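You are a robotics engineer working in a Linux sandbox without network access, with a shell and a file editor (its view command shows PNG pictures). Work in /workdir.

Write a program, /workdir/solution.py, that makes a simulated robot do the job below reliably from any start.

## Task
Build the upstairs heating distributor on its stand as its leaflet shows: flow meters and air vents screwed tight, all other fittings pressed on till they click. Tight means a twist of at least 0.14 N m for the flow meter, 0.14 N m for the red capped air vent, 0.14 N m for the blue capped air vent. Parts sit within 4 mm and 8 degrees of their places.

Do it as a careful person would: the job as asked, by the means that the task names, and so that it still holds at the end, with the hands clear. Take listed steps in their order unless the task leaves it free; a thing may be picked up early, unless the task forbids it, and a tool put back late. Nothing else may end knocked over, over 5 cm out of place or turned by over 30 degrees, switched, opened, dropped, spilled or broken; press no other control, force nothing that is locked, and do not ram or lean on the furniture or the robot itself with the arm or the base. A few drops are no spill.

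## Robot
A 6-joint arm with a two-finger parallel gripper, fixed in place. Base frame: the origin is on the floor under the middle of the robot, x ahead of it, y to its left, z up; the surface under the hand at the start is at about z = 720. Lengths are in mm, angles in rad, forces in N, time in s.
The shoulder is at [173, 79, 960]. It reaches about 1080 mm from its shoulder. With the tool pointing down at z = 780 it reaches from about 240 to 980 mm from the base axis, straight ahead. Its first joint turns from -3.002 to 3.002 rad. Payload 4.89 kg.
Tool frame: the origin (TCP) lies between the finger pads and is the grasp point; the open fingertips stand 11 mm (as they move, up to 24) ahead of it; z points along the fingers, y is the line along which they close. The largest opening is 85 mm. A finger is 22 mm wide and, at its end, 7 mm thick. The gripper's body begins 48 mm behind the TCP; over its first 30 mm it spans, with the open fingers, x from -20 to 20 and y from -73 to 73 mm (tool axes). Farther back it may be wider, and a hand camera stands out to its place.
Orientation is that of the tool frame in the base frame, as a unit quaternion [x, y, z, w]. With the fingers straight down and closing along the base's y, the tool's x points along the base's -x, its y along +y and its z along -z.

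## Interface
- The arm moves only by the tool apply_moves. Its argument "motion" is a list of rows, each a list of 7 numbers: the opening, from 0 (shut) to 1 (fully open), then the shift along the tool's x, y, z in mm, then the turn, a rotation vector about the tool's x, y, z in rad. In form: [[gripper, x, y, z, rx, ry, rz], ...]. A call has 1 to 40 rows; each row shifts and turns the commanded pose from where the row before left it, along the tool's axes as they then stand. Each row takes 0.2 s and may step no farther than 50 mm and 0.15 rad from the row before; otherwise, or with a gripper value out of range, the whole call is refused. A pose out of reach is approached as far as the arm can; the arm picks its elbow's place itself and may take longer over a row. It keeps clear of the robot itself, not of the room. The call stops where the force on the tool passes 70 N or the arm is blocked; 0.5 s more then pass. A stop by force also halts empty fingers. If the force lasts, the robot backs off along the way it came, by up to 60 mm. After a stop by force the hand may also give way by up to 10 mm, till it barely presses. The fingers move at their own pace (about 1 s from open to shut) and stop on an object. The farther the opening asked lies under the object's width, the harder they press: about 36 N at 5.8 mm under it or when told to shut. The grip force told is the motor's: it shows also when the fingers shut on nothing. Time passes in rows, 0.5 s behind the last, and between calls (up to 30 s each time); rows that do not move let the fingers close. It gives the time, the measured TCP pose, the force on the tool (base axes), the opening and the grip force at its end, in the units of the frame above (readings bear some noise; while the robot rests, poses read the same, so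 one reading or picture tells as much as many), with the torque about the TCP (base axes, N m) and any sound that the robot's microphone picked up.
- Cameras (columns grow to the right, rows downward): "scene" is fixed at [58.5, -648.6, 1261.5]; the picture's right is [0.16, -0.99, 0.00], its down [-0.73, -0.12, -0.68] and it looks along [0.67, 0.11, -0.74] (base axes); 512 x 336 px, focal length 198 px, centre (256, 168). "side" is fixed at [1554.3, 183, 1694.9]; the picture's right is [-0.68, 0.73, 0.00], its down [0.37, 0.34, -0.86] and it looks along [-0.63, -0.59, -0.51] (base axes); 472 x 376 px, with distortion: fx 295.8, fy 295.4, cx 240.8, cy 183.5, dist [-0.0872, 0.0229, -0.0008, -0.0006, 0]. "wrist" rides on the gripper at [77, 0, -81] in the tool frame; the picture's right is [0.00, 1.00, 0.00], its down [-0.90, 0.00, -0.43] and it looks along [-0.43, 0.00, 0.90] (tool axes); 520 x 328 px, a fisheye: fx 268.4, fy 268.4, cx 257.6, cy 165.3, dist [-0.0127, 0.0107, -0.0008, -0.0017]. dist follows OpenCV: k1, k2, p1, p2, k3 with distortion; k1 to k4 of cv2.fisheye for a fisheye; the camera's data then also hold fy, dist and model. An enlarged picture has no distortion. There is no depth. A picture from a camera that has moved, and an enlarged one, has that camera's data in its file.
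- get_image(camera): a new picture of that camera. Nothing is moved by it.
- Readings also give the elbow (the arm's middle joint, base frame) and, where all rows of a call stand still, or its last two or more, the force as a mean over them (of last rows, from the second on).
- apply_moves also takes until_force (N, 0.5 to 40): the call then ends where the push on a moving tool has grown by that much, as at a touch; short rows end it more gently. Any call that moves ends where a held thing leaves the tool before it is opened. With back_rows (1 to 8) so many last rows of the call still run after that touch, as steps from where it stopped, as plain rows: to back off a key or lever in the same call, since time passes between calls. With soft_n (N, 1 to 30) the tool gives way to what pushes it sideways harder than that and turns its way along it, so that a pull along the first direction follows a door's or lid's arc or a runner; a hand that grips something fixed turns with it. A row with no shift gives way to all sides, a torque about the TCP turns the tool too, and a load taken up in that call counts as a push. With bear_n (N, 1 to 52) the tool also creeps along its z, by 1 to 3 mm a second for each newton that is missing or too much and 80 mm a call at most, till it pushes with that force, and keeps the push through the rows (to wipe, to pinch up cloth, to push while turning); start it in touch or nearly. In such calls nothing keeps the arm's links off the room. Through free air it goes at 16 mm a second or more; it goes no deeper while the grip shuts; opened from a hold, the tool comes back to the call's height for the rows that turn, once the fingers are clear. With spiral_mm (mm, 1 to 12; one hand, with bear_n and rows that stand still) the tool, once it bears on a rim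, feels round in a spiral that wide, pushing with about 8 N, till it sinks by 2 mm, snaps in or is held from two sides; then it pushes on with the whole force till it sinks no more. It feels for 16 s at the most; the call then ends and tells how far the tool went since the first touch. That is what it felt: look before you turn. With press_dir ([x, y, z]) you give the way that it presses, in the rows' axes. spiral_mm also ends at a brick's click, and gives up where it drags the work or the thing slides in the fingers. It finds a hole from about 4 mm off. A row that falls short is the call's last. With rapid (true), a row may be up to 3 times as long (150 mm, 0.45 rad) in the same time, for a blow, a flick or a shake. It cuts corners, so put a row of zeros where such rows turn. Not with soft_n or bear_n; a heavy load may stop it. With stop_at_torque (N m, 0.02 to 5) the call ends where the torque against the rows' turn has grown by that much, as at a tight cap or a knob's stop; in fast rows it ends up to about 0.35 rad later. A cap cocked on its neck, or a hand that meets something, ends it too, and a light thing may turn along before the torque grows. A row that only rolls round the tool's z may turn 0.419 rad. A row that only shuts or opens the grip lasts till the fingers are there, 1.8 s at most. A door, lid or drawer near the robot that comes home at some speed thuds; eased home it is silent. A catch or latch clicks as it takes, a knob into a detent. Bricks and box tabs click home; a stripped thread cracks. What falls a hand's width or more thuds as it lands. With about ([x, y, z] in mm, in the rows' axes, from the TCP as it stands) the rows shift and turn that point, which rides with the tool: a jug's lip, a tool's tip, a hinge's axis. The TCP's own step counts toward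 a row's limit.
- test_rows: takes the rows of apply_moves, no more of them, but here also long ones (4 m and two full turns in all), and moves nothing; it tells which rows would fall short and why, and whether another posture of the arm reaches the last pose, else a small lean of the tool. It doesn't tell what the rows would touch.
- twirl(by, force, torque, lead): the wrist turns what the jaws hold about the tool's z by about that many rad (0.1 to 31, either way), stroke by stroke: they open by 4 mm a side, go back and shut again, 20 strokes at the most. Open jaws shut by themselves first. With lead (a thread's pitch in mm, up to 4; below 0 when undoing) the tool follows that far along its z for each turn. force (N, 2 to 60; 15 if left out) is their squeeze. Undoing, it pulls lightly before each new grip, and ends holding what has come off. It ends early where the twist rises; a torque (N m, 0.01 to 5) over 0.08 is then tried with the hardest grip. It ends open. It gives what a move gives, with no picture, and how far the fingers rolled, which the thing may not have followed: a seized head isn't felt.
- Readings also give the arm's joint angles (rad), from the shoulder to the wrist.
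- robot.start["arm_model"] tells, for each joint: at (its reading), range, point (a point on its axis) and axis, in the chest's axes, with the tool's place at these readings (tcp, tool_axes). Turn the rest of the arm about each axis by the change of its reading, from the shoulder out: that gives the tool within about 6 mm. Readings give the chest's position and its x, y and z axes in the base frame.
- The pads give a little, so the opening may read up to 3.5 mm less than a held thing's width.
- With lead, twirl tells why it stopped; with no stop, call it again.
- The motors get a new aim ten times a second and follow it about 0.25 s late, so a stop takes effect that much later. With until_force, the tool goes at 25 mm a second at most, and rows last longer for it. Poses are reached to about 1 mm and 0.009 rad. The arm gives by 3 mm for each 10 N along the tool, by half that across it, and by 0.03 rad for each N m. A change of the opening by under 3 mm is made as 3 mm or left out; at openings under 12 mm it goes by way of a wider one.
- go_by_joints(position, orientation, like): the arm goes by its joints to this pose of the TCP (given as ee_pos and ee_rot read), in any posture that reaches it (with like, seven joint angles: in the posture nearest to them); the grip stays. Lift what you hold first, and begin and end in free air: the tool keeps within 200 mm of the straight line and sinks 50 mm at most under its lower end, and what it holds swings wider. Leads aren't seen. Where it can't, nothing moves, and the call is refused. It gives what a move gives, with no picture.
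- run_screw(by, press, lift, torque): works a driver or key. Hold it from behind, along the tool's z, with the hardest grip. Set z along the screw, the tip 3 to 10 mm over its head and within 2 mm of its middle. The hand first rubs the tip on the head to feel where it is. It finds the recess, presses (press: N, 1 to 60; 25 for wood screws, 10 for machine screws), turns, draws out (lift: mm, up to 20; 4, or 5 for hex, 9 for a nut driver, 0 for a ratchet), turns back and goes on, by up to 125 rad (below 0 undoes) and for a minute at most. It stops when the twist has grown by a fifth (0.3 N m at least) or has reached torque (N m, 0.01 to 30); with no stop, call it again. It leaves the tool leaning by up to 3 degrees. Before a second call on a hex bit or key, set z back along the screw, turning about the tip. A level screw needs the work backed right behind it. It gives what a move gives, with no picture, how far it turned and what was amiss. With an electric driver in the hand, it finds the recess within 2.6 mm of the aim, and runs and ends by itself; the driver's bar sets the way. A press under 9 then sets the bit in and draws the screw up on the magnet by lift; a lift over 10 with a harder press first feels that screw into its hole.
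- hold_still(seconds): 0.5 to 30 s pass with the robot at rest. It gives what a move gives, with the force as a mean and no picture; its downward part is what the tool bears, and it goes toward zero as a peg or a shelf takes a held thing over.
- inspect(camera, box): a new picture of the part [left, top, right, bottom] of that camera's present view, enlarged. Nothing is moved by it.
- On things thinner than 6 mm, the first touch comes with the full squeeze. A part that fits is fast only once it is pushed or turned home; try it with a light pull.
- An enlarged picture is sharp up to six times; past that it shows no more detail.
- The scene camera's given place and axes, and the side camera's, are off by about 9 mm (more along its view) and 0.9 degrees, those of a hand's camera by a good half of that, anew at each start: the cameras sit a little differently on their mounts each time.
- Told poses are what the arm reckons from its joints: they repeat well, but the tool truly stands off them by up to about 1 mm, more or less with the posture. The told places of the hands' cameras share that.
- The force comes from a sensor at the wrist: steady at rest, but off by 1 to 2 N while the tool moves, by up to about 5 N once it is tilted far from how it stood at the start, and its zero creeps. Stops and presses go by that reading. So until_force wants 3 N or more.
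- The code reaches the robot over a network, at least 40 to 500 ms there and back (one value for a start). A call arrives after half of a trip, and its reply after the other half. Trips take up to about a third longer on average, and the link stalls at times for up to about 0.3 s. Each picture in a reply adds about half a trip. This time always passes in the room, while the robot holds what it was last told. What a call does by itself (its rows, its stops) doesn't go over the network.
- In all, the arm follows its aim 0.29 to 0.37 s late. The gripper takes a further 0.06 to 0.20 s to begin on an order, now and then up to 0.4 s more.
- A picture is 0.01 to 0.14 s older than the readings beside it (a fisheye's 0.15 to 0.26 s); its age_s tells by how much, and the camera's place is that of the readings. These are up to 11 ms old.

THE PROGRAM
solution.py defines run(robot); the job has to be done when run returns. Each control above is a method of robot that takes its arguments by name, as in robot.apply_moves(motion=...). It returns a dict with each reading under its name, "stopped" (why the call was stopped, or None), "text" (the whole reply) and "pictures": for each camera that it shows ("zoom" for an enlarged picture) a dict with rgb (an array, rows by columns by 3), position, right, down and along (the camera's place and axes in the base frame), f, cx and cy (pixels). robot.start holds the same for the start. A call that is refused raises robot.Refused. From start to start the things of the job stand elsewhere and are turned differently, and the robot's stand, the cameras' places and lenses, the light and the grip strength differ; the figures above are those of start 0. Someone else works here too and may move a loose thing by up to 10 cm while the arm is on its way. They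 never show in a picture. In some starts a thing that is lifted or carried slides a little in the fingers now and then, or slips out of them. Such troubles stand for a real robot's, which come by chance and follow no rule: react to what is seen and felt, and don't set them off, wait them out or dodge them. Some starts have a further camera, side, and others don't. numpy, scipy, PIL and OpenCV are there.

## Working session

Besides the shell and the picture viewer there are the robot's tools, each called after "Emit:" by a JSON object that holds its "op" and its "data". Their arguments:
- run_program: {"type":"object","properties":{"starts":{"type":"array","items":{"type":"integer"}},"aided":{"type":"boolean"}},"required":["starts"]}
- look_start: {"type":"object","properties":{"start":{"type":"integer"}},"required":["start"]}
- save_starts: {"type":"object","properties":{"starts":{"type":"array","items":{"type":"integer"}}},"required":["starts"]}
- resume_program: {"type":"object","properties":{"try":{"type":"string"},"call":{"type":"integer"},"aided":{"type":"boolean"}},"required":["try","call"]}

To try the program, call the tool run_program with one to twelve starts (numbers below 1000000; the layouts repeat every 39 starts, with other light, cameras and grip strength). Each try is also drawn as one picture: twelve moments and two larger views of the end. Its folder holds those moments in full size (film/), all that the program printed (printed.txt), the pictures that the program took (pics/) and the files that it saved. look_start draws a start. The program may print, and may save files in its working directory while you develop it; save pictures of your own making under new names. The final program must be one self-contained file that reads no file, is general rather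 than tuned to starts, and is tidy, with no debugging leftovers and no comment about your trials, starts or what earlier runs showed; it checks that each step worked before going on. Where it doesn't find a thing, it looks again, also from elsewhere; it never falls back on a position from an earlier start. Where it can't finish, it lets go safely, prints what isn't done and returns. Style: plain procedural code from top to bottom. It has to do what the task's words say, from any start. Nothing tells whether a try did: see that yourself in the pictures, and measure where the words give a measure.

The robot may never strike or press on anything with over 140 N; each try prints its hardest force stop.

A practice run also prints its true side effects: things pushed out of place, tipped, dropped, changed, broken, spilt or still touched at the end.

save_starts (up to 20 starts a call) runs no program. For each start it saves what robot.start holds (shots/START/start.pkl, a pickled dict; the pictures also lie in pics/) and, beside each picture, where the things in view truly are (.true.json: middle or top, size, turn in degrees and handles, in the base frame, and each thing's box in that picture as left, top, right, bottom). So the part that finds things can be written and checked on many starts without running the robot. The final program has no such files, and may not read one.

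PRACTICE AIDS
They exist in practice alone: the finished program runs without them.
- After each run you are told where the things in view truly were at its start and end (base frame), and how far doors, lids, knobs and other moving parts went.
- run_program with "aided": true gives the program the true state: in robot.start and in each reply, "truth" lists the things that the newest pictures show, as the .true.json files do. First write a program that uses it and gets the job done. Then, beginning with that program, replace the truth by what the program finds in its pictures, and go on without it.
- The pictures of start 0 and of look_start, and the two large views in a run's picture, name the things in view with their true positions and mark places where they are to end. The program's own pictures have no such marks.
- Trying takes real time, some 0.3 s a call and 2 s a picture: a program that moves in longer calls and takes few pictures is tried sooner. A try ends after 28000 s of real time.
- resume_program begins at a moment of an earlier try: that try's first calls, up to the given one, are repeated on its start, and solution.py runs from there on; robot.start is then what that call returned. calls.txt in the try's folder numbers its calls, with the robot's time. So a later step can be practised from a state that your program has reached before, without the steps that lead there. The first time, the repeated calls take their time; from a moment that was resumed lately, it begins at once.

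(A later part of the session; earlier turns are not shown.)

```bash
cd /workdir && cat src/c_vision.py
```

```text
# -------------------------------------------------------------------------------------------------------- vision

EDGE = 5


def new_view(picture):
    """A picture with its camera, its paints and the hand's pose and opening at the time."""
    told = np.eye(4)
    told[:3, :3] = Rotation.from_matrix(np.c_[picture['right'], picture['down'], picture['along']]).as_matrix()
    told[:3, 3] = picture['position']
    lens = np.array([[picture['f'], 0, picture['cx'] - .5], [0, picture['f'], picture['cy'] - .5], [0, 0, 1]])
    rgb = np.ascontiguousarray(picture['rgb'], np.uint8)
    paints = paints_of(rgb, picture['f'] / max(told[2, 3] - TOP, 100))
    return SimpleNamespace(rgb=rgb, told=told, lens=lens, paints=paints, tool=S.tool, width=S.width)


def paints_of(rgb, scale):
    """How much each pixel looks like each paint, from 0 to 100, judged against the green of the table near it."""
    smooth = cv2.GaussianBlur(rgb.astype(np.float32), (0, 0), .8)
    r, g, b = np.log(smooth + 6).transpose(2, 0, 1)
    green, warm = 2 * g - r - b, r - b
    glare = ramp(smooth[..., 0], 225, 240) * ramp(r - g, -.01, .01)
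    greenish = (green > .14) & (green < .55) & (g > 3.7) & (glare < .5)
    if S.tint is None:      # the table is the coolest of all that is greenish
        S.tint = [.25, np.quantile(np.append(warm[greenish], .15), .3), 5]
    table = greenish & (abs(warm - S.tint[1]) < .12)
    if table.mean() > .08:
        S.tint = [np.median(value[table]) for value in (green, warm, g)]
    window = (int(80 * scale),) * 2
    level = (cv2.blur(g * table, window) + .02 * S.tint[2]) / (cv2.blur(table.astype(np.float32), window) + .02)
    red = ramp(-green, .05, .22) * ramp(r - g, .06, .14)
    green, light = green / S.tint[0], g - level
    bright = np.maximum(ramp(light, .25, .4), glare)
    faded = S.tint[1] * (1 - bright)        # a colour cast fades where the picture is bright
    warm = warm - warm.clip(np.minimum(faded, S.tint[1]), np.maximum(faded, S.tint[1]))
    plain = (1 - ramp(abs(warm), .13, .26)) * (1 - red)
    neutral = plain * (1 - ramp(green - .15 * ramp(-light, .1, .4), .35, .7))
    dark = (1 - ramp(light, -1.05, -.7)) * (1 - ramp(abs(warm), .25, .45))
    paints = np.zeros(g.shape + (8,), np.float32)
    paints[..., GREEN] = (plain - neutral) * (1 - dark) * (1 - bright)
    paints[..., RED] = red
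    paints[..., BLUE] = ramp(-warm, .16, .36)
    paints[..., BRASS] = np.maximum(ramp(warm, .13, .26), glare * ramp(warm, -.04, .04)) * (1 - red)
    paints[..., WHITE] = np.maximum(neutral * (.6 * ramp(light, -.7, -.3) + .4 * ramp(light, 0, .2)), plain * bright)
    paints[..., GREY] = neutral * ramp(light, -1.2, -.8) * (1 - .6 * ramp(light, 0, .2))
    paints[..., BLACK] = np.maximum(neutral * (1 - .45 * ramp(light, -.35, -.1) - .55 * ramp(light, -.08, .1)), dark)
    paints[..., ANY] = .5 - .5 * paints[..., GREEN]
    return (100 * paints).astype(np.int8)


def camera(view):
    return view.told @ S.mount_fix


def pixels(view, points):
    seen = placed(inv(camera(view)), points) @ view.lens.T
    return seen[..., :2] / np.maximum(seen[..., 2:], 1)


def rays(view, uv):
    return unit(np.c_[uv, np.ones(len(uv))] @ inv(view.lens).T @ camera(view)[:3, :3].T)


def outline(view, solids, grow=0):
    """Which pixels of a view the solids cover."""
    mask = np.zeros(view.rgb.shape[:2], np.uint8)
    for corners, _ in solids:
        fill(mask, pixels(view, corners), 1)
    return cv2.dilate(mask, np.ones((2 * grow + 1, 2 * grow + 1), np.uint8)) > 0


def hand_outline(view):
    return outline(view, solids_of(hand_shape(view.width), view.tool), int(view.lens[0, 0] / 90))


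def sample(view, image, points):
    """An image's values at the pixels where a view sees the points (rows by columns by 3); 0 outside."""
    uv = pixels(view, points).astype(np.float32)
    return cv2.remap(image.astype(np.float32), uv[..., 0], uv[..., 1], cv2.INTER_LINEAR)


def edges_of(rgb, scale):
    """How much of an edge lies between each pixel and its neighbour below, and its neighbour to the right."""
    blur = max(.6, scale / 3)
    smooth = cv2.GaussianBlur(np.log(rgb + np.float32(25)), (0, 0), blur)
    down, right = (norm(np.diff(smooth, axis=axis, append=smooth.take([-1], axis)), axis=2) for axis in (0, 1))
    slope = np.hypot(down, right) + 1e-6
    strength = slope / (slope + .2 / (blur + .6)) - .2
    return strength * down / slope, strength * right / slope


def off_ground(view):
    """Which pixels of a view look past the table's edge, or at something large that stands on it."""
    plane = (view.lens @ (inv(camera(view)) @ S.map_pose)[:3])[:, [0, 1, 3]] * (CELL, CELL, 1)
    return cv2.warpPerspective(S.ground.astype(np.uint8), plane, view.rgb.shape[1::-1]) == 0


def evidence(view, shape, pose, others, margin):
    """The part of a view around a shape: its edges, and each pixel's gain if a paint covers what is expected there."""
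    corners = placed(pose, np.vstack([corners for corners, _ in shape]))
    eye = camera(view)[:3, 3]
    scale = view.lens[0, 0] / norm(corners.mean(0) - eye)
    uv = pixels(view, corners)
    size = np.array(view.rgb.shape[1::-1])
    low = np.clip(uv.min(0) - margin * scale, 0, size - 2).astype(int)
    high = np.clip(uv.max(0) + margin * scale, low + 2, size).astype(int)
    window = np.s_[low[1]:high[1], low[0]:high[0]]
    ground, floor = np.full(view.rgb.shape[:2], GREEN, np.uint8), corners[:, 2].min() + 13
    for solid, paint in sorted(others, key=top_of):
        if solid[:, 2].max() < floor:
            fill(ground, pixels(view, solid), paint)
    ground = ground[window][..., None]
    paints = view.paints[window].astype(np.int16)
    expected = np.take_along_axis(paints, ground, 2)
    gain = np.zeros(paints.shape[:2] + (9,), np.int16)
    gain[..., :ANY] = paints[..., :ANY] - expected - (100 - expected - paints[..., :ANY]).clip(0) // 4
    gain[..., ANY] = ((50 - 1.5 * expected) * (ground == GREEN))[..., 0]
    if shape is SHAPES['actuator']:     # its small blue spot tells best which way it points
        gain[..., BLUE] = 5 * (paints[..., BLUE] - 35)
    if others:
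        unknown = off_ground(view)[window] & (ground[..., 0] == GREEN)
        gain[unknown, WHITE:], paints[unknown] = 0, 0
    shown = ~(hand_outline(view) | outline(view, [solid for solid in others if top_of(solid) > floor], 1))[window]
    own = sorted({paint for _, paint in shape} - {ANY, GREY})
    return SimpleNamespace(gain=(gain * shown[..., None]).ravel(), cells=np.arange(0, gain.size, 9).reshape(shown.shape),
                           edges=[edge * shown for edge in edges_of(view.rgb[window], scale)], shown=shown,
                           alike=(paints * (np.arange(8) != ground))[..., own].max(-1),
                           eye=eye, lens=view.lens @ inv(camera(view))[:3], low=low, scale=scale)


def drawing(patch, shape, pose):
    """The paints that a shape would show in a patch of a view; 8 where it doesn't reach."""
    image = np.full(patch.cells.shape, 8, np.uint8)
    lens, eye = patch.lens @ pose, (patch.eye - pose[:3, 3]) @ pose[:3, 2]
    for corners, paint in sorted(shape, key=lambda solid: -abs(solid[0][0, 2] + solid[0][-1, 2] - 2 * eye)):
        seen = corners @ lens[:, :3].T + lens[:, 3]
        fill(image, seen[:, :2] / seen[:, 2:] - patch.low, paint)
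    return image


def score(patches, shape, pose):
    """How well a shape's paints and edges match the patches, in square millimetres."""
    total = 0
    for patch in patches:
        image = drawing(patch, shape, pose)
        down, right = patch.edges
        edges = down[:-1][image[1:] != image[:-1]].sum() + right[:, :-1][image[:, 1:] != image[:, :-1]].sum()
        total += patch.gain.take(patch.cells + image).sum() / 100 / patch.scale ** 2 + EDGE * edges / patch.scale
    return total


def quality(patches, shape, pose):
    """How well a shape explains the views: inside its outline and round it, where its paints must end; up to 1 each."""
    inside, around, area = [np.zeros(1)], [np.zeros(1)], 0
    for patch in patches:
        image = drawing(patch, shape, pose)
        gap = cv2.distanceTransform((image == 8).astype(np.uint8), cv2.DIST_L2, 3) / patch.scale
        inside.append(patch.gain.take(patch.cells + image)[(image < ANY) & patch.shown])
        around.append(100 - patch.alike[(gap > 2) & (gap < 6) & patch.shown])
        area += (image < ANY).sum()
    inside, around = np.concatenate(inside), np.concatenate(around)
    return inside.sum() / max(len(inside), area / 2) / 100, around.mean() / 100


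def fit(patches, shape, pose, step, finest, free=(0, 1, 5), axes=np.eye(3)):
    """Shifts (0, 1, 2) and turns (3, 4, 5) a shape along and about the axes till it matches the patches best."""
    corners = np.vstack([corners for corners, _ in shape])
    centre, lever = (corners.min(0) + corners.max(0)) / 2, np.ptp(corners, axis=0).max() / 3
    best = score(patches, shape, pose)
    for _ in range(60):
        moved = False
        for way, sign in product(free, (1, -1)):
            trial = pose.copy()
            if way < 3:
                trial[:3, 3] += sign * step * axes[:, way]
            else:
                trial[:3, :3] = Rotation.from_rotvec(sign * step / lever * axes[:, way - 3]).as_matrix() @ pose[:3, :3]
                trial[:3, 3] += (pose - trial)[:3, :3] @ centre
            value = score(patches, shape, trial)
            if value > best:
                best, pose, moved = value, trial, True
        if not moved:
            step /= 2
            if step < finest:
                break
    return pose, best


def crossing(a, b, uv_a, uv_b):
    """Where the rays through matching pixels of two views come closest, and by how much they miss each other."""
    eye_a, eye_b, ray_a, ray_b = camera(a)[:3, 3], camera(b)[:3, 3], rays(a, uv_a), rays(b, uv_b)
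    across = np.cross(ray_a, ray_b)
    square = (across ** 2).sum(1) + 1e-9
    along = (np.cross(eye_b - eye_a, ray_b) * across).sum(1) / square
    return eye_a + ray_a * along[:, None], across @ (eye_b - eye_a) / np.sqrt(square)


def calibrate(views):
    """Finds how the camera truly sits on the wrist: rays to the same feature must meet, on the table if it lies there."""
    sift = cv2.SIFT_create(900, contrastThreshold=.012, enable_precise_upscale=True)
    features = [sift.detectAndCompute(cv2.cvtColor(view.rgb, cv2.COLOR_RGB2GRAY), (~hand_outline(view)).astype(np.uint8))
                for view in views]
    pairs = []
    for (a, (spots_a, looks_a)), (b, (spots_b, looks_b)) in combinations(zip(views, features), 2):
        if min(len(spots_a), len(spots_b)) < 20 or not 60 < norm((a.told - b.told)[:3, 3]) < 420:
            continue
        matches = [m for m, n in cv2.BFMatcher().knnMatch(looks_a, looks_b, k=2) if m.distance < .7 * n.distance]
        if len(matches) >= 12:
            uv_a = np.array([spots_a[m.queryIdx].pt for m in matches])
            uv_b = np.array([spots_b[m.trainIdx].pt for m in matches])
            points, miss = crossing(a, b, uv_a, uv_b)
            good = (abs(miss) < 25) & (points[:, 2] > TOP - 70) & (points[:, 2] < TOP + 280)
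            pairs.append((a, b, uv_a[good], uv_b[good]))

    if not pairs:
        return np.inf

    def misses(fix, levelling):
        S.mount_fix = frame(*fix)
        points, miss = map(np.concatenate, zip(*[crossing(*pair) for pair in pairs]))
        height = points[:, 2] - TOP
        return np.r_[miss, levelling * np.where(height < 6, height, height - 12.2).clip(-5, 5)]

    fix = np.zeros(6)
    for width, levelling in ((3, 0), (1, 0), (.4, .15)):
        fix = least_squares(misses, fix, loss='cauchy', f_scale=width, x_scale=[1, 1, 1, .003, .003, .003],
                            args=(levelling,), ftol=1e-5).x
    return np.median(abs(np.split(misses(fix, 0), 2)[0]))


def blobs(mask):
    """Middle, direction, length and width of each patch of a map."""
    count, labels = cv2.connectedComponents(mask.astype(np.uint8))
    found = []
    for label in range(1, count):
        points = np.argwhere(labels == label)[:, ::-1] * CELL
        if len(points) > 8:
            spread, axes = np.linalg.eigh(np.cov(points.T))
            found.append((points.mean(0), axes[:, 1], *np.sqrt(12 * spread[::-1].clip(0))))
    return found


def plane_under(view):
    """A grid of points under a view, at the height of the stand's board."""
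    x, y = np.meshgrid(*camera(view)[:2, 3, None] + np.arange(-750, 750, CELL))
    return np.dstack([x, y, np.full(x.shape, TOP + 12)])


def spot_stand(view):
    """The stand's rough pose from its red and its blue label, or None."""
    plane = plane_under(view)
    labels = []
    for paint in (RED, BLUE):
        mask = cv2.morphologyEx((sample(view, view.paints[..., paint], plane) > 25).astype(np.uint8),
                                cv2.MORPH_CLOSE, np.ones((7, 7), np.uint8))
        labels.append([(centre + plane[0, 0, :2], way) for centre, way, length, width in blobs(mask)
                       if 45 < length < 100 and width < 32])
    best, stand = .35, None
    for (red, red_way), (blue, blue_way) in product(*labels):
        across = unit(red - blue)
        if abs(norm(red - blue) - 83) < 12 and abs(across @ red_way) + abs(across @ blue_way) < .4:
            pose = frame(*(red - 12 * across), TOP, np.arctan2(-across[0], across[1]))
            patches = [evidence(view, STAND, pose, [], 30)]
            pose = fit(patches, STAND, pose, 4, 1)[0]
            if quality(patches, STAND, pose)[0] > best:
                best, stand = quality(patches, STAND, pose)[0], pose
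    return stand


def fit_bar(kind, pose, views, free):
    """A bar's pose, and how well it matches: by the rings and studs of its ports, or by all of it if it has rolled."""
    rolled = abs(pose[2, 1]) > ROLLED
    marks = bar_as_seen(kind, pose) if rolled else SHAPES[kind][:8]
    patches = [evidence(view, marks, pose, [], 16) for view in views]
    pose = fit(patches, marks, pose, 2, .05, free, levelled(pose)[:3, :3])[0]
    return pose, quality(patches, marks, pose)[0]


def bar_guesses(kind, views):
    """Rough poses of a bar: upright by its row of four rings, 50 mm apart at their true height; rolled by a stripe."""
    upright, rolled = [], []
    for view, height in product(views, (46, 70, 95, 120)):
        mask = sample(view, view.paints[..., SHAPES[kind][0][1]], S.grid + height * UP) > 40
        found = blobs(cv2.morphologyEx(mask.astype(np.uint8), cv2.MORPH_CLOSE, np.ones((5, 5), np.uint8)))
        rings = np.array([centre for centre, _, length, _ in found if 14 < length < 42]).reshape(-1, 2)
        for a, b in combinations(rings, 2):
            if abs(norm(a - b) - 150) < 7 and all(norm(rings - (a + (b - a) * k / 3), axis=1).min() < 8 for k in (1, 2)):
                upright += [frame(*(a + b) / 2, height - 34, np.arctan2(*(b - a)[::-1]) + half) for half in (0, np.pi)]
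        for centre, way, length, width in blobs(mask):
            if abs(length - 190) < 25 and width < 22:
                rolled += [frame(*centre, height - 8, np.arctan2(*way[::-1]) + half, 0, side * roll * DEG)
                           @ frame(0, -16 * side, -16) for half, side, roll in product((0, np.pi), (1, -1), (60, 90))]
    return [[S.map_pose @ pose for pose in poses] for poses in (upright, rolled) if poses]


def spot_bar(kind, views):
    """A loose bar's pose, or None."""
    found = [(.17, None)]
    for guesses in bar_guesses(kind, views):
        near = best_views(views, np.median([placed(pose, [(0, 0, 30)])[0] for pose in guesses], 0), 4)
        if not near:
            continue
        patches = [evidence(view, SHAPES[kind], frame(*guesses[0][:3, 3]), [], 260) for view in near]
        guesses = sorted(guesses, key=lambda guess: -score(patches, bar_as_seen(kind, guess), guess))[:4]
        pose = max((fit(patches, bar_as_seen(kind, guess), guess, 4, 1, range(6), levelled(guess)[:3, :3])
                    for guess in guesses), key=lambda fitted: fitted[1])[0]
        free, match = fit_bar(kind, pose, near, range(6))
        found.append((match, free))
        if abs(pose[2, 1]) < ROLLED:
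            level, match = fit_bar(kind, levelled(pose), near, (0, 1, 2, 5))
            found.append((match + .1 * (match > .17), level))
        if max(match for match, _ in found) > .17:
            break
    return max(found, key=lambda entry: entry[0])[1]


def best_views(views, point, count):
    """The views that show a point most closely and steeply, clear of the hand and of the picture's edges."""
    ranked = []
    for view in views:
        ray = camera(view)[:3, 3] - point
        uv = pixels(view, point + 35 * np.array([[0, 0, 0], [1, 0, 0], [-1, 0, 0], [0, 1, 0], [0, -1, 0]])).astype(int)
        if (uv >= 0).all() and (uv < view.rgb.shape[1::-1]).all() and not hand_outline(view)[uv[:, 1], uv[:, 0]].any():
            line = point + np.linspace(.2, .8, 25)[:, None] * ray
            if (line[:, 2] - TOP > S.clutter[cells_of(line)]).all():
                ranked.append((unit(ray)[2] ** 3 * np.sqrt(view.lens[0, 0] / norm(ray)), len(ranked), view))
    return [view for _, _, view in sorted(ranked, reverse=True)[:count]]


def stereo_points(a, b):
    """The surface points that two neighbouring views agree on."""
    eye_a, eye_b = camera(a), camera(b)
    baseline, right = norm((eye_b - eye_a)[:3, 3]), unit((eye_b - eye_a)[:3, 3])
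    down = unit(np.cross((eye_a + eye_b)[:3, 2], right))
    axes = np.c_[right, down, np.cross(right, down)]
    lens = np.array([[330, 0, 540], [0, 330, 330], [0, 0, 1.]])
    images = [cv2.warpPerspective(view.rgb * ~hand_outline(view)[..., None],
                                  lens @ axes.T @ eye[:3, :3] @ inv(view.lens), (880, 660))
              for view, eye in ((a, eye_a), (b, eye_b))]
    matcher = cv2.StereoSGBM_create(0, 16 * int(baseline / 9.6 + 1), 5, P1=600, P2=3200, disp12MaxDiff=1, preFilterCap=31,
                                    uniquenessRatio=12, speckleWindowSize=200, speckleRange=2,
                                    mode=cv2.STEREO_SGBM_MODE_SGBM_3WAY)
    shift = matcher.compute(*images) / 16
    v, u = np.nonzero((shift > 20) & (cv2.erode(images[0].max(2), np.ones((7, 7), np.uint8)) > 0))
    return eye_a[:3, 3] + (np.c_[u, v, np.ones(len(u))] @ inv(lens).T * (330 * baseline / shift[v, u])[:, None]) @ axes.T


def bare_table(view, points):
    """For each point (rows by columns by 3), whether the view sees the table's green through it."""
    return sample(view, cv2.erode(((view.paints[..., GREEN] > 75) & ~hand_outline(view)).astype(np.uint8),
                                  np.ones((2, 2), np.uint8)), points) > .99


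def map_clutter(views):
    """Maps the height of all that stands on the table, and where the table is bare."""
    heights = [np.zeros(S.grid.shape[:2], np.float32)] * 2
    for a, b in zip(views, views[1:]):
        if 50 < norm((a.told - b.told)[:3, 3]) < 190 and norm(turn_between(a.told, b.told)) < .7:
            points = stereo_points(a, b)
            points = points[(points[:, 2] > TOP + 6) & (points[:, 2] < TOP + 330)]
            points = np.resize(points, (len(points) // 100 + 1, 100, 3))
            points = points[sum(bare_table(view, points) for view in views) == 0]
            heights.append(np.zeros_like(heights[0]))
            np.maximum.at(heights[-1], cells_of(points), points[:, 2] - TOP)
    near = [cv2.dilate(height, np.ones((3, 3), np.uint8)) for height in heights]
    agreed = [height * (sum((abs(other - height) < 6 + height / 15) & (other > 0) for other in near) >= 2) for height in heights]
    S.clutter = cv2.morphologyEx(np.max(agreed, 0), cv2.MORPH_CLOSE, np.ones((3, 3), np.uint8))
    tall = cv2.morphologyEx(S.clutter * (S.clutter > 70), cv2.MORPH_CLOSE, np.ones((13, 13), np.uint8))
    S.bare = sum(bare_table(view, S.grid) for view in views) >= 1
    S.bare = cv2.morphologyEx(S.bare.astype(np.uint8), cv2.MORPH_CLOSE, np.ones((3, 3), np.uint8)) > 0
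    patches = cv2.connectedComponents(cv2.erode(S.bare.astype(np.uint8), np.ones((5, 5), np.uint8)))[1]
    table = np.zeros(S.bare.shape, np.uint8)
    fill(table, np.argwhere((patches > 0) & (np.bincount(patches.ravel())[patches] > 1500))[:, ::-1], 1)
    S.table = table > 0
    S.bare &= S.table
    S.ground = S.table & (cv2.morphologyEx(S.bare.astype(np.uint8), cv2.MORPH_CLOSE, np.ones((33, 33), np.uint8)) > 0)
    S.clutter = np.max([S.clutter, tall, np.float32(25) * (S.table & ~S.bare)], 0)
    S.clutter[(gap_to(height_map(solids_of(STAND, S.stand)) > 0) < 10) & (S.clutter < 110)] = 0
    S.clutter[distance_out(S.grid) < 215] = 0


def map_leaflets():
    """Maps each steep flat slope in the clutter as a whole board, from its foot to its top edge."""
    count, labels = cv2.connectedComponents(((S.clutter > 70) & S.table).astype(np.uint8))
    cells = np.dstack([*np.indices(labels.shape), np.ones(labels.shape)])
    for tall in (labels == label for label in range(1, count) if (labels == label).sum() > 500):
        plane = least_squares(lambda plane: cells[tall] @ plane - S.clutter[tall], (0, 0, 150), loss='soft_l1').x
        slope, along = (cells @ plane).astype(np.float32), cells @ (-plane[1], plane[0], 0)
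        flat = tall & (abs(slope - S.clutter) < 8)
        if flat.sum() > .5 * tall.sum() and norm(plane[:2]) > CELL:
            ends, top = np.quantile(along[flat], (.001, .999)), np.quantile(slope[flat], .998)
            board = (along == along.clip(*ends)) & (slope == slope.clip(0, top))
            S.clutter[board] = S.leaflets[board] = slope[board]
            S.ground[board] = S.bare[board] = False


def seeds(views, paint):
    """Points over the table where the views show a lump of a paint, with bare table near it and nothing known on it."""
    total, weight, green = np.zeros((3,) + S.grid.shape[:2], np.float32)
    plane = np.dstack([S.grid[..., :2], level_under(S.grid) + 20])
    solids = known_solids()[1:]
    for view in views:
        shown = ~hand_outline(view) & ~outline(view, solids)
        trust = sample(view, shown, plane) * unit(camera(view)[:3, 3] - plane)[..., 2] ** 16
        total += trust * sample(view, view.paints[..., paint], plane)
        green += trust * sample(view, np.maximum(view.paints[..., GREEN], view.paints[..., BRASS]), plane)
        weight += trust
    lumps = cv2.GaussianBlur(total / (weight + 1e-4), (0, 0), 6 / CELL)
    peaks = (lumps > 20) & (lumps == cv2.dilate(lumps, np.ones((11, 11), np.uint8))) & (S.clutter < 70)
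    peaks &= (cv2.blur(green, (33, 33)) > 25 * cv2.blur(weight, (33, 33))) & (gap_to(S.table) < 15)
    peaks &= norm(plane - S.stand[:3, 3], axis=-1) < 680
    return plane[peaks]


def anchor_of(kind):
    """The middle of the paint by which a kind is spotted, in its own axes."""
    paint = next(paint for paint, kinds in SEED_PAINTS.items() if kind in kinds)
    return next(corners.mean(0) for corners, own in SHAPES[kind] if own == paint)


def match_part(kind, seed, views, others, likely=None):
    """The resting pose of a kind that fits the views best near a seed. A likely pitch wins a close contest."""
    shape, pitches = SHAPES[kind], PITCHES[family(kind)]
    likely = pitches[0] if likely is None else likely
    level = level_under([seed])[0]
    patches = [evidence(view, shape, resting(kind, *seed[:2], 0, 0, level), others, 40) for view in views]
    fits = []
    for pitch in pitches:
        spins = 1 if pitch % np.pi == 0 and family(kind) not in ('clip', 'handle') else 16
        guesses = resting(kind, 0, 0, np.arange(spins) * np.pi / 8, pitch, level)
        guesses[:, :2, 3] += seed[:2] - placed(guesses, [anchor_of(kind)])[:, 0, :2]
        usual = abs(pitch - likely) < .1
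        for alike in np.array_split(guesses, min(spins, 4 if usual else 2)):
            pose, value = fit(patches, shape, max(alike, key=lambda guess: score(patches, shape, guess)), 3, .7)
            fits.append((value * (1 if usual else .9), len(fits), pose))
    pose, value = fit(patches, shape, max(fits)[2], .7, .12)
    (inside, around), value = quality(patches, shape, pose), value / len(views)
    remote = ramp(norm((pose - S.stand)[:3, 3]), 450, 650)
    trust = (min(value / 1300, 1) + inside + 4 * around - 2 - remote) * (inside > .2) * (around > .7)
    return SimpleNamespace(kind=kind, pose=pose, score=value, trust=trust, views=len(views), quality=(inside, around))


def match_on_seat(part, seat, views):
    """The pose that fits the views best for a fitting that stands on or over a seat, and how well it fits."""
    shape = SHAPES[part.kind]
    patches = [evidence(view, shape, seat, known_solids(part), 20) for view in views]
    pose = fit(patches, shape, seat @ frame(z=3), 2, .2, (0, 1, 2))[0]
    return pose, quality(patches, shape, pose)[0] * (norm((pose - seat)[:2, 3]) < 6)


PITCHES = {'clip': (0, np.pi / 2, np.pi), 'vent': (np.pi / 2, 0), 'meter': (np.pi / 2, 0, 102 * DEG), 'actuator': (np.pi / 2, 0, np.pi),
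           'handle': (np.pi / 2, 0, np.pi), 'dial': (0, np.pi / 2, np.pi, 64 * DEG)}
SEED_PAINTS = {RED: ('meter', 'red vent', 'red handle'), BLUE: ('blue vent', 'blue handle'), BLACK: ('clip',),
               WHITE: ('actuator', 'red dial', 'blue dial')}


def along_needle(kind, pose, views):
    """A part's pose; that of an upright dial is turned so that its x runs along its red needle."""
    if family(kind) != 'dial' or pose[2, 2] < .9:
        return pose
    turns, radii = np.meshgrid(np.arange(360) * DEG, np.arange(4, 12))
    face = placed(pose, np.dstack([radii * np.cos(turns), radii * np.sin(turns), np.full(radii.shape, 28)]))
    red = sum(sample(view, (view.rgb[..., 0] + 9.) / (view.rgb[..., 1] + 9.), face) for view in views).sum(0)
    return pose @ frame(yaw=np.convolve(np.tile(red, 3), np.hanning(15), 'same')[360:720].argmax() * DEG)


def spot_fittings(views, wary):
    """Gives poses to the missing fittings that the views show. Wary, it asks more where a close look has found none."""
    missing = [part for part in S.parts if part.pose is None]
    others, found = known_solids(), []
    for paint, kinds in SEED_PAINTS.items():
        kinds = [kind for kind in kinds if any(part.kind == kind for part in missing)]
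        for seed in seeds(views, paint) if kinds else []:
            near = best_views(views, seed, 3)
            found += [match_part(kind, seed, near, others) for kind in kinds if near]
    distinct, beside_tall = [], gap_to(S.clutter > 150) < 15
    for match in sorted(found, key=lambda match: -match.score):
        doubt = .3 * sum(norm(middle(match) - place) < 25 for place in S.refuted)
        if (match.trust > 2.5 + wary * doubt and not beside_tall[cells_of(middle(match))]
                and all(norm(middle(match) - middle(other)) > 22 for other in distinct)):
            match.trust -= doubt + .4 * (match.views == 1)
            distinct.append(match)
    for match in sorted(distinct, key=lambda match: -match.trust):
        for part in missing:
            if part.kind == match.kind and part.pose is None:
                part.pose = match.pose
                break
    return [middle(match) for match in distinct if not any(part.pose is match.pose for part in missing)]
```

```bash
cd /workdir && cat src/d_motion.py src/e_plan.py
```

```text
# -------------------------------------------------------------------------------------------------------- motion

def note(reply, aim=None):
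    """Keeps a reply's readings, and the pose that the next rows start from. Raises if the load is gone."""
    S.reply, S.width = reply, reply['width']
    S.heard += ' '.join(line for line in reply['text'].splitlines() if line.startswith('heard'))
    S.tool = frame(*reply['ee_pos'])
    S.tool[:3, :3] = Rotation.from_quat(reply['ee_rot']).as_matrix()
    S.aim = S.tool.copy()
    if aim is not None and not reply['stopped']:
        S.aim[:3, :3] = S.tool[:3, :3] @ Rotation.from_rotvec(turn_between(S.tool, aim).clip(-.007, .007)).as_matrix()
        S.aim[:3, 3] += (aim - S.tool)[:3, 3].clip(-.7, .7)
    if S.held and (S.width < S.opening + 2.5 or 'left the tool' in (reply['stopped'] or '')):
        part, S.held = S.held, None
        part.pose, part.last_seen = None, S.tool[:3, 3]
        raise RuntimeError(f'the {part.kind} left the fingers')


def follow(poses, **options):
    """Moves the tool through the poses and tells whether something stopped it."""
    for first in range(0, len(poses), 40):
        batch = poses[first:first + 40]
        steps = inv(np.concatenate([[S.aim], batch[:-1]])) @ batch
        rows = np.c_[np.full(len(batch), S.opening / 85), steps[:, :3, 3], Rotation.from_matrix(steps[:, :3, :3]).as_rotvec()]
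        note(S.robot.apply_moves(motion=rows.tolist(), **options), None if 'bear_n' in options else batch[-1])
        if S.reply['stopped'] or hindered():
            return True
    return False


def hindered():
    """Whether the arm's links met something in the last call, or its reach ended."""
    return any(sign in S.reply['text'] for sign in ('leant on', 'blocked', 'out of reach'))


def move_freely(poses):
    """Follows a way through free air. If something is in it, the arm goes back along it a little and raises."""
    way = np.concatenate([[S.aim], poses])
    if follow(poses) or norm((S.tool - poses[-1])[:3, 3]) > 6:
        reached = norm((way - S.tool)[:, :3] * (100, 100, 100, 1), axis=(1, 2)).argmin()
        follow(in_steps(posture_of(np.concatenate([[S.aim], way[:max(reached, 1)][::-1][:4]])), 47, .14))
        raise RuntimeError('something was in the way of the arm')


def grip(opening):
    S.opening = min(opening, 85)
    follow(S.aim[None])


def sweep(goal):
    """Goes directly to a pose, where nothing can be in the way."""
    move_freely(in_steps(posture_of(np.array([S.aim, goal])), 47, .14))


def travel(goal):
    """Goes to a pose on a way that is clear of all that is mapped."""
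    S.heading_for = goal
    map_room()
    load = placed(S.hold, load_points(S.held.kind)) if S.held else None
    chain = route(S.aim, goal, max(S.width, S.opening), load)
    if chain is None:
        raise RuntimeError('there is no clear way for the arm')
    move_freely(in_steps(chain, 47, .14))


def way_up(tools):
    """The steepest direction along the faces of the pads."""
    closing = tools[..., :3, 1]
    return unit(UP - closing * closing[..., 2:])


def backed_off(tools, distance):
    poses = tools + np.zeros(np.shape(distance) + (1, 1))
    poses[..., :3, 3] += np.asarray(distance)[..., None] * way_up(tools)
    return poses


def back_off(distance):
    """Rises along the faces of the pads, gently at first, as far as the arm reaches."""
    poses = backed_off(S.aim, np.r_[3, 9, np.arange(20, distance - 5, 20), distance])
    reached = np.logical_and.accumulate(span_of(posture_of(poses)) < 815)
    if reached[0] and follow(poses[reached]):
        raise RuntimeError('the hand could not rise')


def height_over(goal):
    return (S.tool - goal)[:3, 3] @ way_up(goal)


def lower(goal, force, careful, beyond=0.):
    """Lowers the tool to a pose and beyond, the last part slowly, till the force grows. Tells how far above it ends."""
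    above = (S.aim - goal)[:3, 3] @ way_up(goal)
    heights = np.r_[np.arange(above - 5, careful, -8), np.arange(min(careful, above - 1.5), -beyond, -1.5), -beyond]
    stopped = follow(backed_off(goal, heights), until_force=force)
    if hindered():
        raise RuntimeError('the arm could not go down')
    S.aim = backed_off(goal, height_over(goal) if stopped else -beyond)
    return height_over(goal)


def aiming(eye, target, heading):
    """The tool pose that puts the camera at an eye, looking at a target, with the picture's top toward a heading."""
    along, heading = np.broadcast_arrays(unit(target - eye), np.stack([np.cos(heading), np.sin(heading), 0 * heading], -1))
    right = unit(np.cross(along, heading))
    pose = frame(np.zeros(along.shape[:-1]))
    pose[..., :3, :] = np.stack([right, np.cross(along, right), along, eye + 0 * along], -1)
    return pose @ inv(LENS)


def picture(half):
    """An enlarged picture of the middle of the wrist camera's view, once the arm has settled."""
    time.sleep(.5)
    box = [258 - half, max(165 - half, 0), 258 + half, min(165 + half, 328)]
    return new_view(S.robot.inspect(camera='wrist', box=box)['pictures']['zoom'])


def view_from(eye, target, heading, half):
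    """A view from high over the table; the eye moves toward the robot or away from it as far as the arm needs."""
    inward = unit((SHOULDER - eye) * (1, 1, 0))
    eyes = eye + np.array(sorted(range(-200, 700, 10), key=abs))[:, None, None] * inward
    postures = posture_of(aiming(eyes, target, heading + np.array([0, .2, -.2])).reshape(-1, 4, 4))
    postures[:, 0] = postures[:, 0].clip(*HEADINGS)
    sweep(tool_at(postures[np.argmax(within_reach(postures) & (span_of(postures) < 797))]))
    return picture(half)


def viewpoint(point, distance, like, slant):
    """The best tool pose to see a point from a distance, at about a slant and turned about like another, or None."""
    slants, sides, headings = np.meshgrid(np.array([0, 13, 25, 38, 50]) * DEG, *[np.arange(16) * np.pi / 8] * 2)
    ways = frame(yaw=sides.ravel(), pitch=slants.ravel())[:, :3, 2]
    tools = aiming(point + distance * ways, point, headings.ravel())
    sight = point + np.linspace(45, distance, 30)[:, None, None] * ways
    cost = (abs(slants.ravel() / DEG - slant) / 15 + Rotation.from_matrix((inv(like) @ tools)[:, :3, :3]).magnitude()
            + .3 * abs(posture_of(tools)[:, 5] - posture_of(like)[5]) + 4 * (1 - ramp(room_at(sight).min(0), 0, 25)))
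    gaps = clearance(tools, 85)
    cost += 4 * (1 - ramp(gaps, 8, 30)) + 99 * (gaps < 8) + ramp(span_of(posture_of(tools)), 770, 813)
    cost += 2 * shunned(tools)
    return tools[cost.argmin()] if cost.min() < 99 else None


def look_at(point, distance, half, like=None, slant=25):
    """A close view of a point, from farther off if the hand has no room."""
    S.opening = 85
    map_room()
    for farther in (0, 60, 120, 200):
        tool = viewpoint(point, distance + farther, S.aim if like is None else like, slant)
        if tool is not None:
            travel(tool)
            view = picture(half)
            bare = bare_table(view, S.grid) & S.table & (S.clutter < 70)
            S.clutter[bare], S.bare[bare] = 0, True
            return view
    raise RuntimeError('the camera gets no close view')


# ------------------------------------------------------------------------------------------------------ planning

# Where the pads can take each family: the pinch's pose (it closes along its y), its width, the spins about the
# part's axis that it allows, how far the fingertips may go past it, and what it costs. Parts go on by a free one.
ALL_ROUND, BOTH_WAYS = np.arange(24) * 15 * DEG, np.array([0, np.pi])
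PINCHES = {
    'bar': [(frame(-35, 0, 16), 32, BOTH_WAYS, (4, 12), 0)],
    'clip': [(frame(z=14), 55, BOTH_WAYS, (2, 6, 10), 0), (frame(z=18, yaw=np.pi / 2), 20, BOTH_WAYS, (3, 7), 3)],
    'vent': [(frame(z=25), 30, ALL_ROUND, (2, 6, 12), 0), (frame(z=25, roll=np.pi / 2), 50, BOTH_WAYS, (2, 7), 3)],
    'meter': [(frame(z=21), 26, ALL_ROUND, (1,), 0), (frame(z=21), 26, ALL_ROUND, (6,), -1),
              (frame(z=29, roll=np.pi / 2), 58, BOTH_WAYS, (2, 7), 3)],
    'actuator': [(frame(z=29), 40, ALL_ROUND, (2, 7, 12), 0), (frame(z=25.75, roll=np.pi / 2), 51.5, BOTH_WAYS, (4, 10), 3)],
    'handle': [(frame(z=15), 54, BOTH_WAYS, (-2, 2, 7), 0), (frame(z=9, yaw=np.pi / 2), 19, BOTH_WAYS, (1, 5), 0),
               (frame(z=8, roll=np.pi / 2), 16, BOTH_WAYS, (2, 6), 3)],
    'dial': [(frame(z=21), 37.5, ALL_ROUND, (2, 8), 0), (frame(z=14, roll=np.pi / 2), 28, BOTH_WAYS, (2, 8), 3)],
}
SCREWED = ('vent', 'meter')
STANDOFF = 60


def access_cost(tools, width, spare):
    """What it costs to come down to each pose with the fingers open by some spare, and to leave again."""
    gaps = clearance(tools, width)
    for height in (0, 15, 35, STANDOFF):
        alive = gaps > -1
        if alive.any():
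            gaps[alive] = np.minimum(gaps[alive], clearance(backed_off(tools[alive], height), width + spare))
    lean = np.arccos(-tools[:, 2, 2].clip(-1, 1)) / (45 * DEG)
    stretch = ramp(span_of(posture_of(tools)), 760, 813)
    cost = 6 * (1 - ramp(gaps, 0, 12)) ** 2 + 25 * (gaps < 1.5) + lean ** 2 + 2 * stretch ** 2 + 3 * shunned(tools)
    return np.where(gaps > -1, cost, np.inf)


def pinches_for(kind, pose):
    """The ways to take a part from above at a pose, whatever lies round it.

    Each has the tool's pose in the part's axes as it comes down, and as it holds. The two differ where a bar on
    its rests is met a little aslant, to spare the arm's reach, and then squares itself between the pads.
    """
    grasps, leans = [], np.array([0, 5, -5, 10, -10] if family(kind) == 'bar' and pose[2, 3] < TOP + 22 else [0]) * DEG
    for pinch, width, spins, depths, extra in PINCHES[family(kind)]:
        spin, swing, depth, lean = (a.ravel() for a in np.meshgrid(spins, np.arange(-24, 24) * 7.5 * DEG, depths, leans))
        pads = frame(yaw=spin) @ pinch if family(kind) != 'bar' else pinch @ frame(yaw=spin)
        hand = frame(pitch=swing) @ DOWN @ frame(z=depth - finger_reach(width))
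        poses, holds = pads @ frame(roll=lean) @ hand, pads @ hand
        tools = pose @ poses
        tilt = abs(tools[:, 2, 1])
        costs = extra + .25 * (max(depths) - depth) + 25 * tilt ** 2 + 10 * abs(lean)
        grasps += [SimpleNamespace(pose=poses[i], held=holds[i], width=width, free=not extra, swing=abs(swing[i]), cost=costs[i])
                   for i in np.flatnonzero((tools[:, 2, 2] < -np.cos(65 * DEG)) & (tilt < .55))]
    return grasps


def grasps_of(part):
    """The ways to take a part where it is, the cheapest first; none if it lies under something."""
    points = placed(part.pose, (load_points(part.kind) + MIDDLE[part.kind] / 4) / 1.25)
    if S.heights[cells_of(points)].max() > points[:, 2].max() - TOP + 15:
        return []
    grasps = pinches_for(part.kind, part.pose)
    for width in {grasp.width for grasp in grasps}:
        alike = [grasp for grasp in grasps if grasp.width == width]
        tools = part.pose @ np.array([grasp.pose for grasp in alike])
        for grasp, wide, narrow in zip(alike, access_cost(tools, width, 16), access_cost(tools, width, 9) + 1.5):
            grasp.cost, grasp.spare = grasp.cost + min(wide, narrow), 16 if wide < narrow else 9
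    return sorted((grasp for grasp in grasps if grasp.cost < np.inf), key=lambda grasp: grasp.cost)


def free_spots(part):
    """Places of bare table with room round them, near a part and the stand, and what each costs."""
    site = gap_to(height_map(planned_solids(SEATS)) > 0) < 20
    points, gap = S.grid[::4, ::4], gap_to(~S.bare | site | (S.heights > 0))[::4, ::4]
    reach = distance_out(points)
    cost = (norm(points - middle(part), axis=-1) / 250 + norm(points - S.stand[:3, 3], axis=-1) / 400
            + 8 * (1 - ramp(gap, 20, 80)) ** 2 + ((reach - 780).clip(0) / 60) ** 2 + ((480 - reach).clip(0) / 60) ** 2)
    cost[gap < 32] = np.inf
    spots = []
    while len(spots) < 16 and cost.min() < np.inf:
        spot = points.reshape(-1, 3)[cost.argmin()]
        spots.append((*spot[:2], cost.min()))
        cost[norm(points - spot, axis=-1) < 55] = np.inf
    return np.reshape(spots, (-1, 3))


def onward_cost(kind, goals):
    """What it costs at each of several poses, alike but for place and turn, to take a part for its next move."""
    upright = resting(kind, 0, 0, 0, 0)
    most = 1 if goals[0, 2, 2] > .9 else 61
    grasps = [grasp for grasp in pinches_for(kind, goals[0]) if grasp.free and grasp.swing < most * DEG
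              and off_table(np.array([goals[0], upright]) @ grasp.pose, grasp.width + 12).all()]
    grasps = sorted(grasps, key=lambda grasp: grasp.cost)[:16]
    costs = [access_cost(goals @ grasp.pose, grasp.width, 12) + (grasp.swing / (45 * DEG)) ** 2 for grasp in grasps]
    return np.min(costs + [np.full(len(goals), 40.)], 0)


def cheapest(part, grasps, goals, goal_costs, final):
    """The cheapest move of a part to one of the goals by one of the grasps, or None."""
    best = None
    for grasp in grasps:
        bound = best.cost if best else np.inf
        tools = goals @ grasp.held
        hopeful = np.flatnonzero((grasp.cost + goal_costs < bound) & (tools[:, 2, 2] < -np.cos(65 * DEG)))
        if len(hopeful):
            rolls = abs(posture_of(tools[hopeful])[:, 5] - posture_of(part.pose @ grasp.pose)[5])
            costs = grasp.cost + goal_costs[hopeful] + access_cost(tools[hopeful], grasp.width, 9) + .15 * rolls
            if costs.min() < bound:
                best = SimpleNamespace(part=part, grasp=grasp, goal=goals[hopeful[costs.argmin()]], cost=costs.min(), final=final)
    return best


def plan(part, seat=None):
    """A part's next move: onto a seat if it stands upright, else to a free spot, nearer to upright if possible."""
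    map_room(part)
    kind, grasps, upright = family(part.kind), grasps_of(part), part.pose[2, 2] > .9
    if seat is not None and (upright or kind == 'bar'):
        spins = {'bar': [0], 'dial': [0], 'clip': BOTH_WAYS, 'handle': BOTH_WAYS}.get(kind, ALL_ROUND)
        most = 1 if kind in SCREWED else 46 if kind == 'bar' else 16
        fitting = [grasp for grasp in grasps if grasp.free and grasp.swing < most * DEG]
        move = cheapest(part, fitting, seat @ frame(yaw=spins), np.zeros(len(spins)), True)
        if move:
            return move
    spots = free_spots(part)
    if kind == 'bar' or not len(spots) or not grasps:
        return None
    x, y, cost = np.repeat(spots, 12, 0).T
    yaw = np.tile(ALL_ROUND[::2], len(spots))
    options = [(resting(part.kind, x, y, yaw, 0), 10)]
    if part.pose[2, 2] < -.7:
        options = [(resting(part.kind, x, y, yaw, pitch), 20) for pitch in (np.pi / 2, -np.pi / 2)]
    if not upright:
        level = placed(part.pose, CORNERS[part.kind])[:, 2].min()
        options.append((frame(x, y, TOP, yaw) @ frame(*-middle(part)[:2], -level) @ part.pose, 28))
    moves = []
    for goals, extra in options:
        if not moves or min(move.cost for move in moves) > extra + cost.min():
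            moves += filter(None, [cheapest(part, grasps, goals, extra + cost + onward_cost(part.kind, goals), False)])
    return min(moves, key=lambda move: move.cost, default=None)


def hemmed_in(part):
    """Whether a loose fitting will be hard to take once all that comes before its turn is on the stand."""
    turn = max(index for index, seat in enumerate(SEATS) if seat[0] == part.kind)
    planned = planned_solids(SEATS[:turn])
    if family(part.kind) == 'bar' or gap_to(height_map(planned) > 0)[cells_of(middle(part))] > 80:
        return False
    map_room(part, planned=planned)
    return not any(grasp.cost < (8 if part.pose[2, 2] > .9 else 5) for grasp in grasps_of(part))


def lies_far(part):
    """Whether a loose fitting lies farther off than the hand reaches when it points straight down."""
    return family(part.kind) != 'bar' and distance_out(middle(part)) > 925


def plan_fetching(part):
    """The move that fetches a far fitting by hand, or None if the arm gets no good hold of it."""
    move = plan(part)
    return move if move and move.grasp.cost < 12 else None


def courses_of(part):
    """The ways to push a fitting: where it goes, where the pushing face looks, and how unsure that is.

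    What lies on its round side rolls away from an oblique face: it goes about along its axis, or the way it rolls.
    """
    x, y, z = part.pose[:3, 2]
    if abs(z) > .7 or family(part.kind) in ('clip', 'handle'):
        return np.c_[ALL_ROUND, ALL_ROUND, 0 * ALL_ROUND]
    ways = [(veer, skew, (veer / 20) ** 2 + (skew / 9) ** 2) for veer in (0, 25, -25) for skew in range(-12, 13, 6)]
    ways += [(90, 90 + skew, (skew / 25) ** 2) for skew in range(-54, 55, 18)]
    return np.array([(np.arctan2(y, x) + half + course * DEG, np.arctan2(y, x) + half + facing * DEG, doubt)
                     for half in BOTH_WAYS for course, facing, doubt in ways])


def best_stroke(part, hold):
    """The best way to draw a fitting nearer with the side of a held bar, whose far end dips down behind it."""
    centre, corners, courses = middle(part), placed(part.pose, CORNERS[part.kind]), courses_of(part)
    courses = courses[np.cos(courses[:, 0] - np.arctan2(*(SHOULDER - centre)[1::-1])) > .25]
    options = product(courses, (1, -1), (-242, 174), np.array([6, 11, 16, 22]) * DEG, np.array([0, 10, 20, 30]) * DEG)
    course, facing, doubt, side, end, dip, lean = np.array([(*first, *rest) for first, *rest in options]).T
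    way, depths = frame(yaw=course)[:, :3, 0], frame(yaw=facing)[:, :3, 0] @ corners.T
    weights = np.exp(depths.min(1, keepdims=True) - depths)
    contact = weights @ corners[:, :2] / weights.sum(1, keepdims=True)
    gap = 12 + (corners[:, 2].max() - TOP) * np.tan(lean)
    bar = (frame(*contact.T, TOP, facing - side * np.pi / 2) @ frame(40 - 65 * dip, -side * gap, 3, 0, dip, -side * lean)
           @ frame(y=-16 * side) @ frame(yaw=np.pi * (end < 0)) @ frame(-end))
    starts, load = bar @ inv(hold), placed(hold, load_points('return bar'))
    costs = 40 * dip ** 2 + 12 * lean ** 2 + doubt + 3 * shunned(starts)
    best, gaps = SimpleNamespace(cost=np.inf), np.where(within_reach(posture_of(starts)), 15., -99)
    for length in range(-15, 166, 15):
        alive, shifts = np.flatnonzero(gaps > 1.5), frame(*((length + 15) * way).T)
        if not len(alive):
            break
        tools, moved = (shifts @ starts)[alive], placed(shifts[alive], np.r_[[centre], corners[::5]] - 15 * way[alive, None])
        for poses in (tools, backed_off(tools, STANDOFF)):
            gaps[alive] = np.minimum(gaps[alive], clearance(poses, 32, load))
        if length >= 30:
            room = np.minimum(room_at(moved).min(1), gap_to(~S.table)[cells_of(moved[:, 0])] - 10)
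            gaps[alive[room < 3]] = -99
            totals = (costs[alive] + 6 * (1 - ramp(gaps[alive], 0, 12)) ** 2 + 8 * (1 - ramp(room, 0, 30)) ** 2 + length / 50
                      + (distance_out(moved[:, 0]) - 945).clip(0) / 5 + np.where(gaps[alive] > 1.5, 0, np.inf))
            index = totals.argmin()
            if totals[index] < best.cost:
                best = SimpleNamespace(cost=totals[index], start=starts[alive[index]], way=way[alive[index]], length=length,
                    info=(np.array([course-np.arctan2(S.stand[1,0],S.stand[0,0]), facing-course, dip, lean])[:, alive[index]] / DEG, doubt[alive[index]], length, gaps[alive[index]], room[index]))
    return best


def plan_raking(bar, part):
    """The best way to take a bar out of its cradles to draw a fitting nearer with it, or None."""
    map_room(bar)
    grasps = {(grasp.held[0, 2].round(2), grasp.held[1, 1].round()): grasp for grasp in grasps_of(bar)[::-1]
              if grasp.swing < 46 * DEG and grasp.cost < 8}
    map_room(bar, part)
    moves = [SimpleNamespace(part=bar, grasp=grasp, cost=grasp.cost + best_stroke(part, inv(grasp.held)).cost)
             for grasp in grasps.values()]
    return min((move for move in moves if move.cost < np.inf), key=lambda move: move.cost, default=None)
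```

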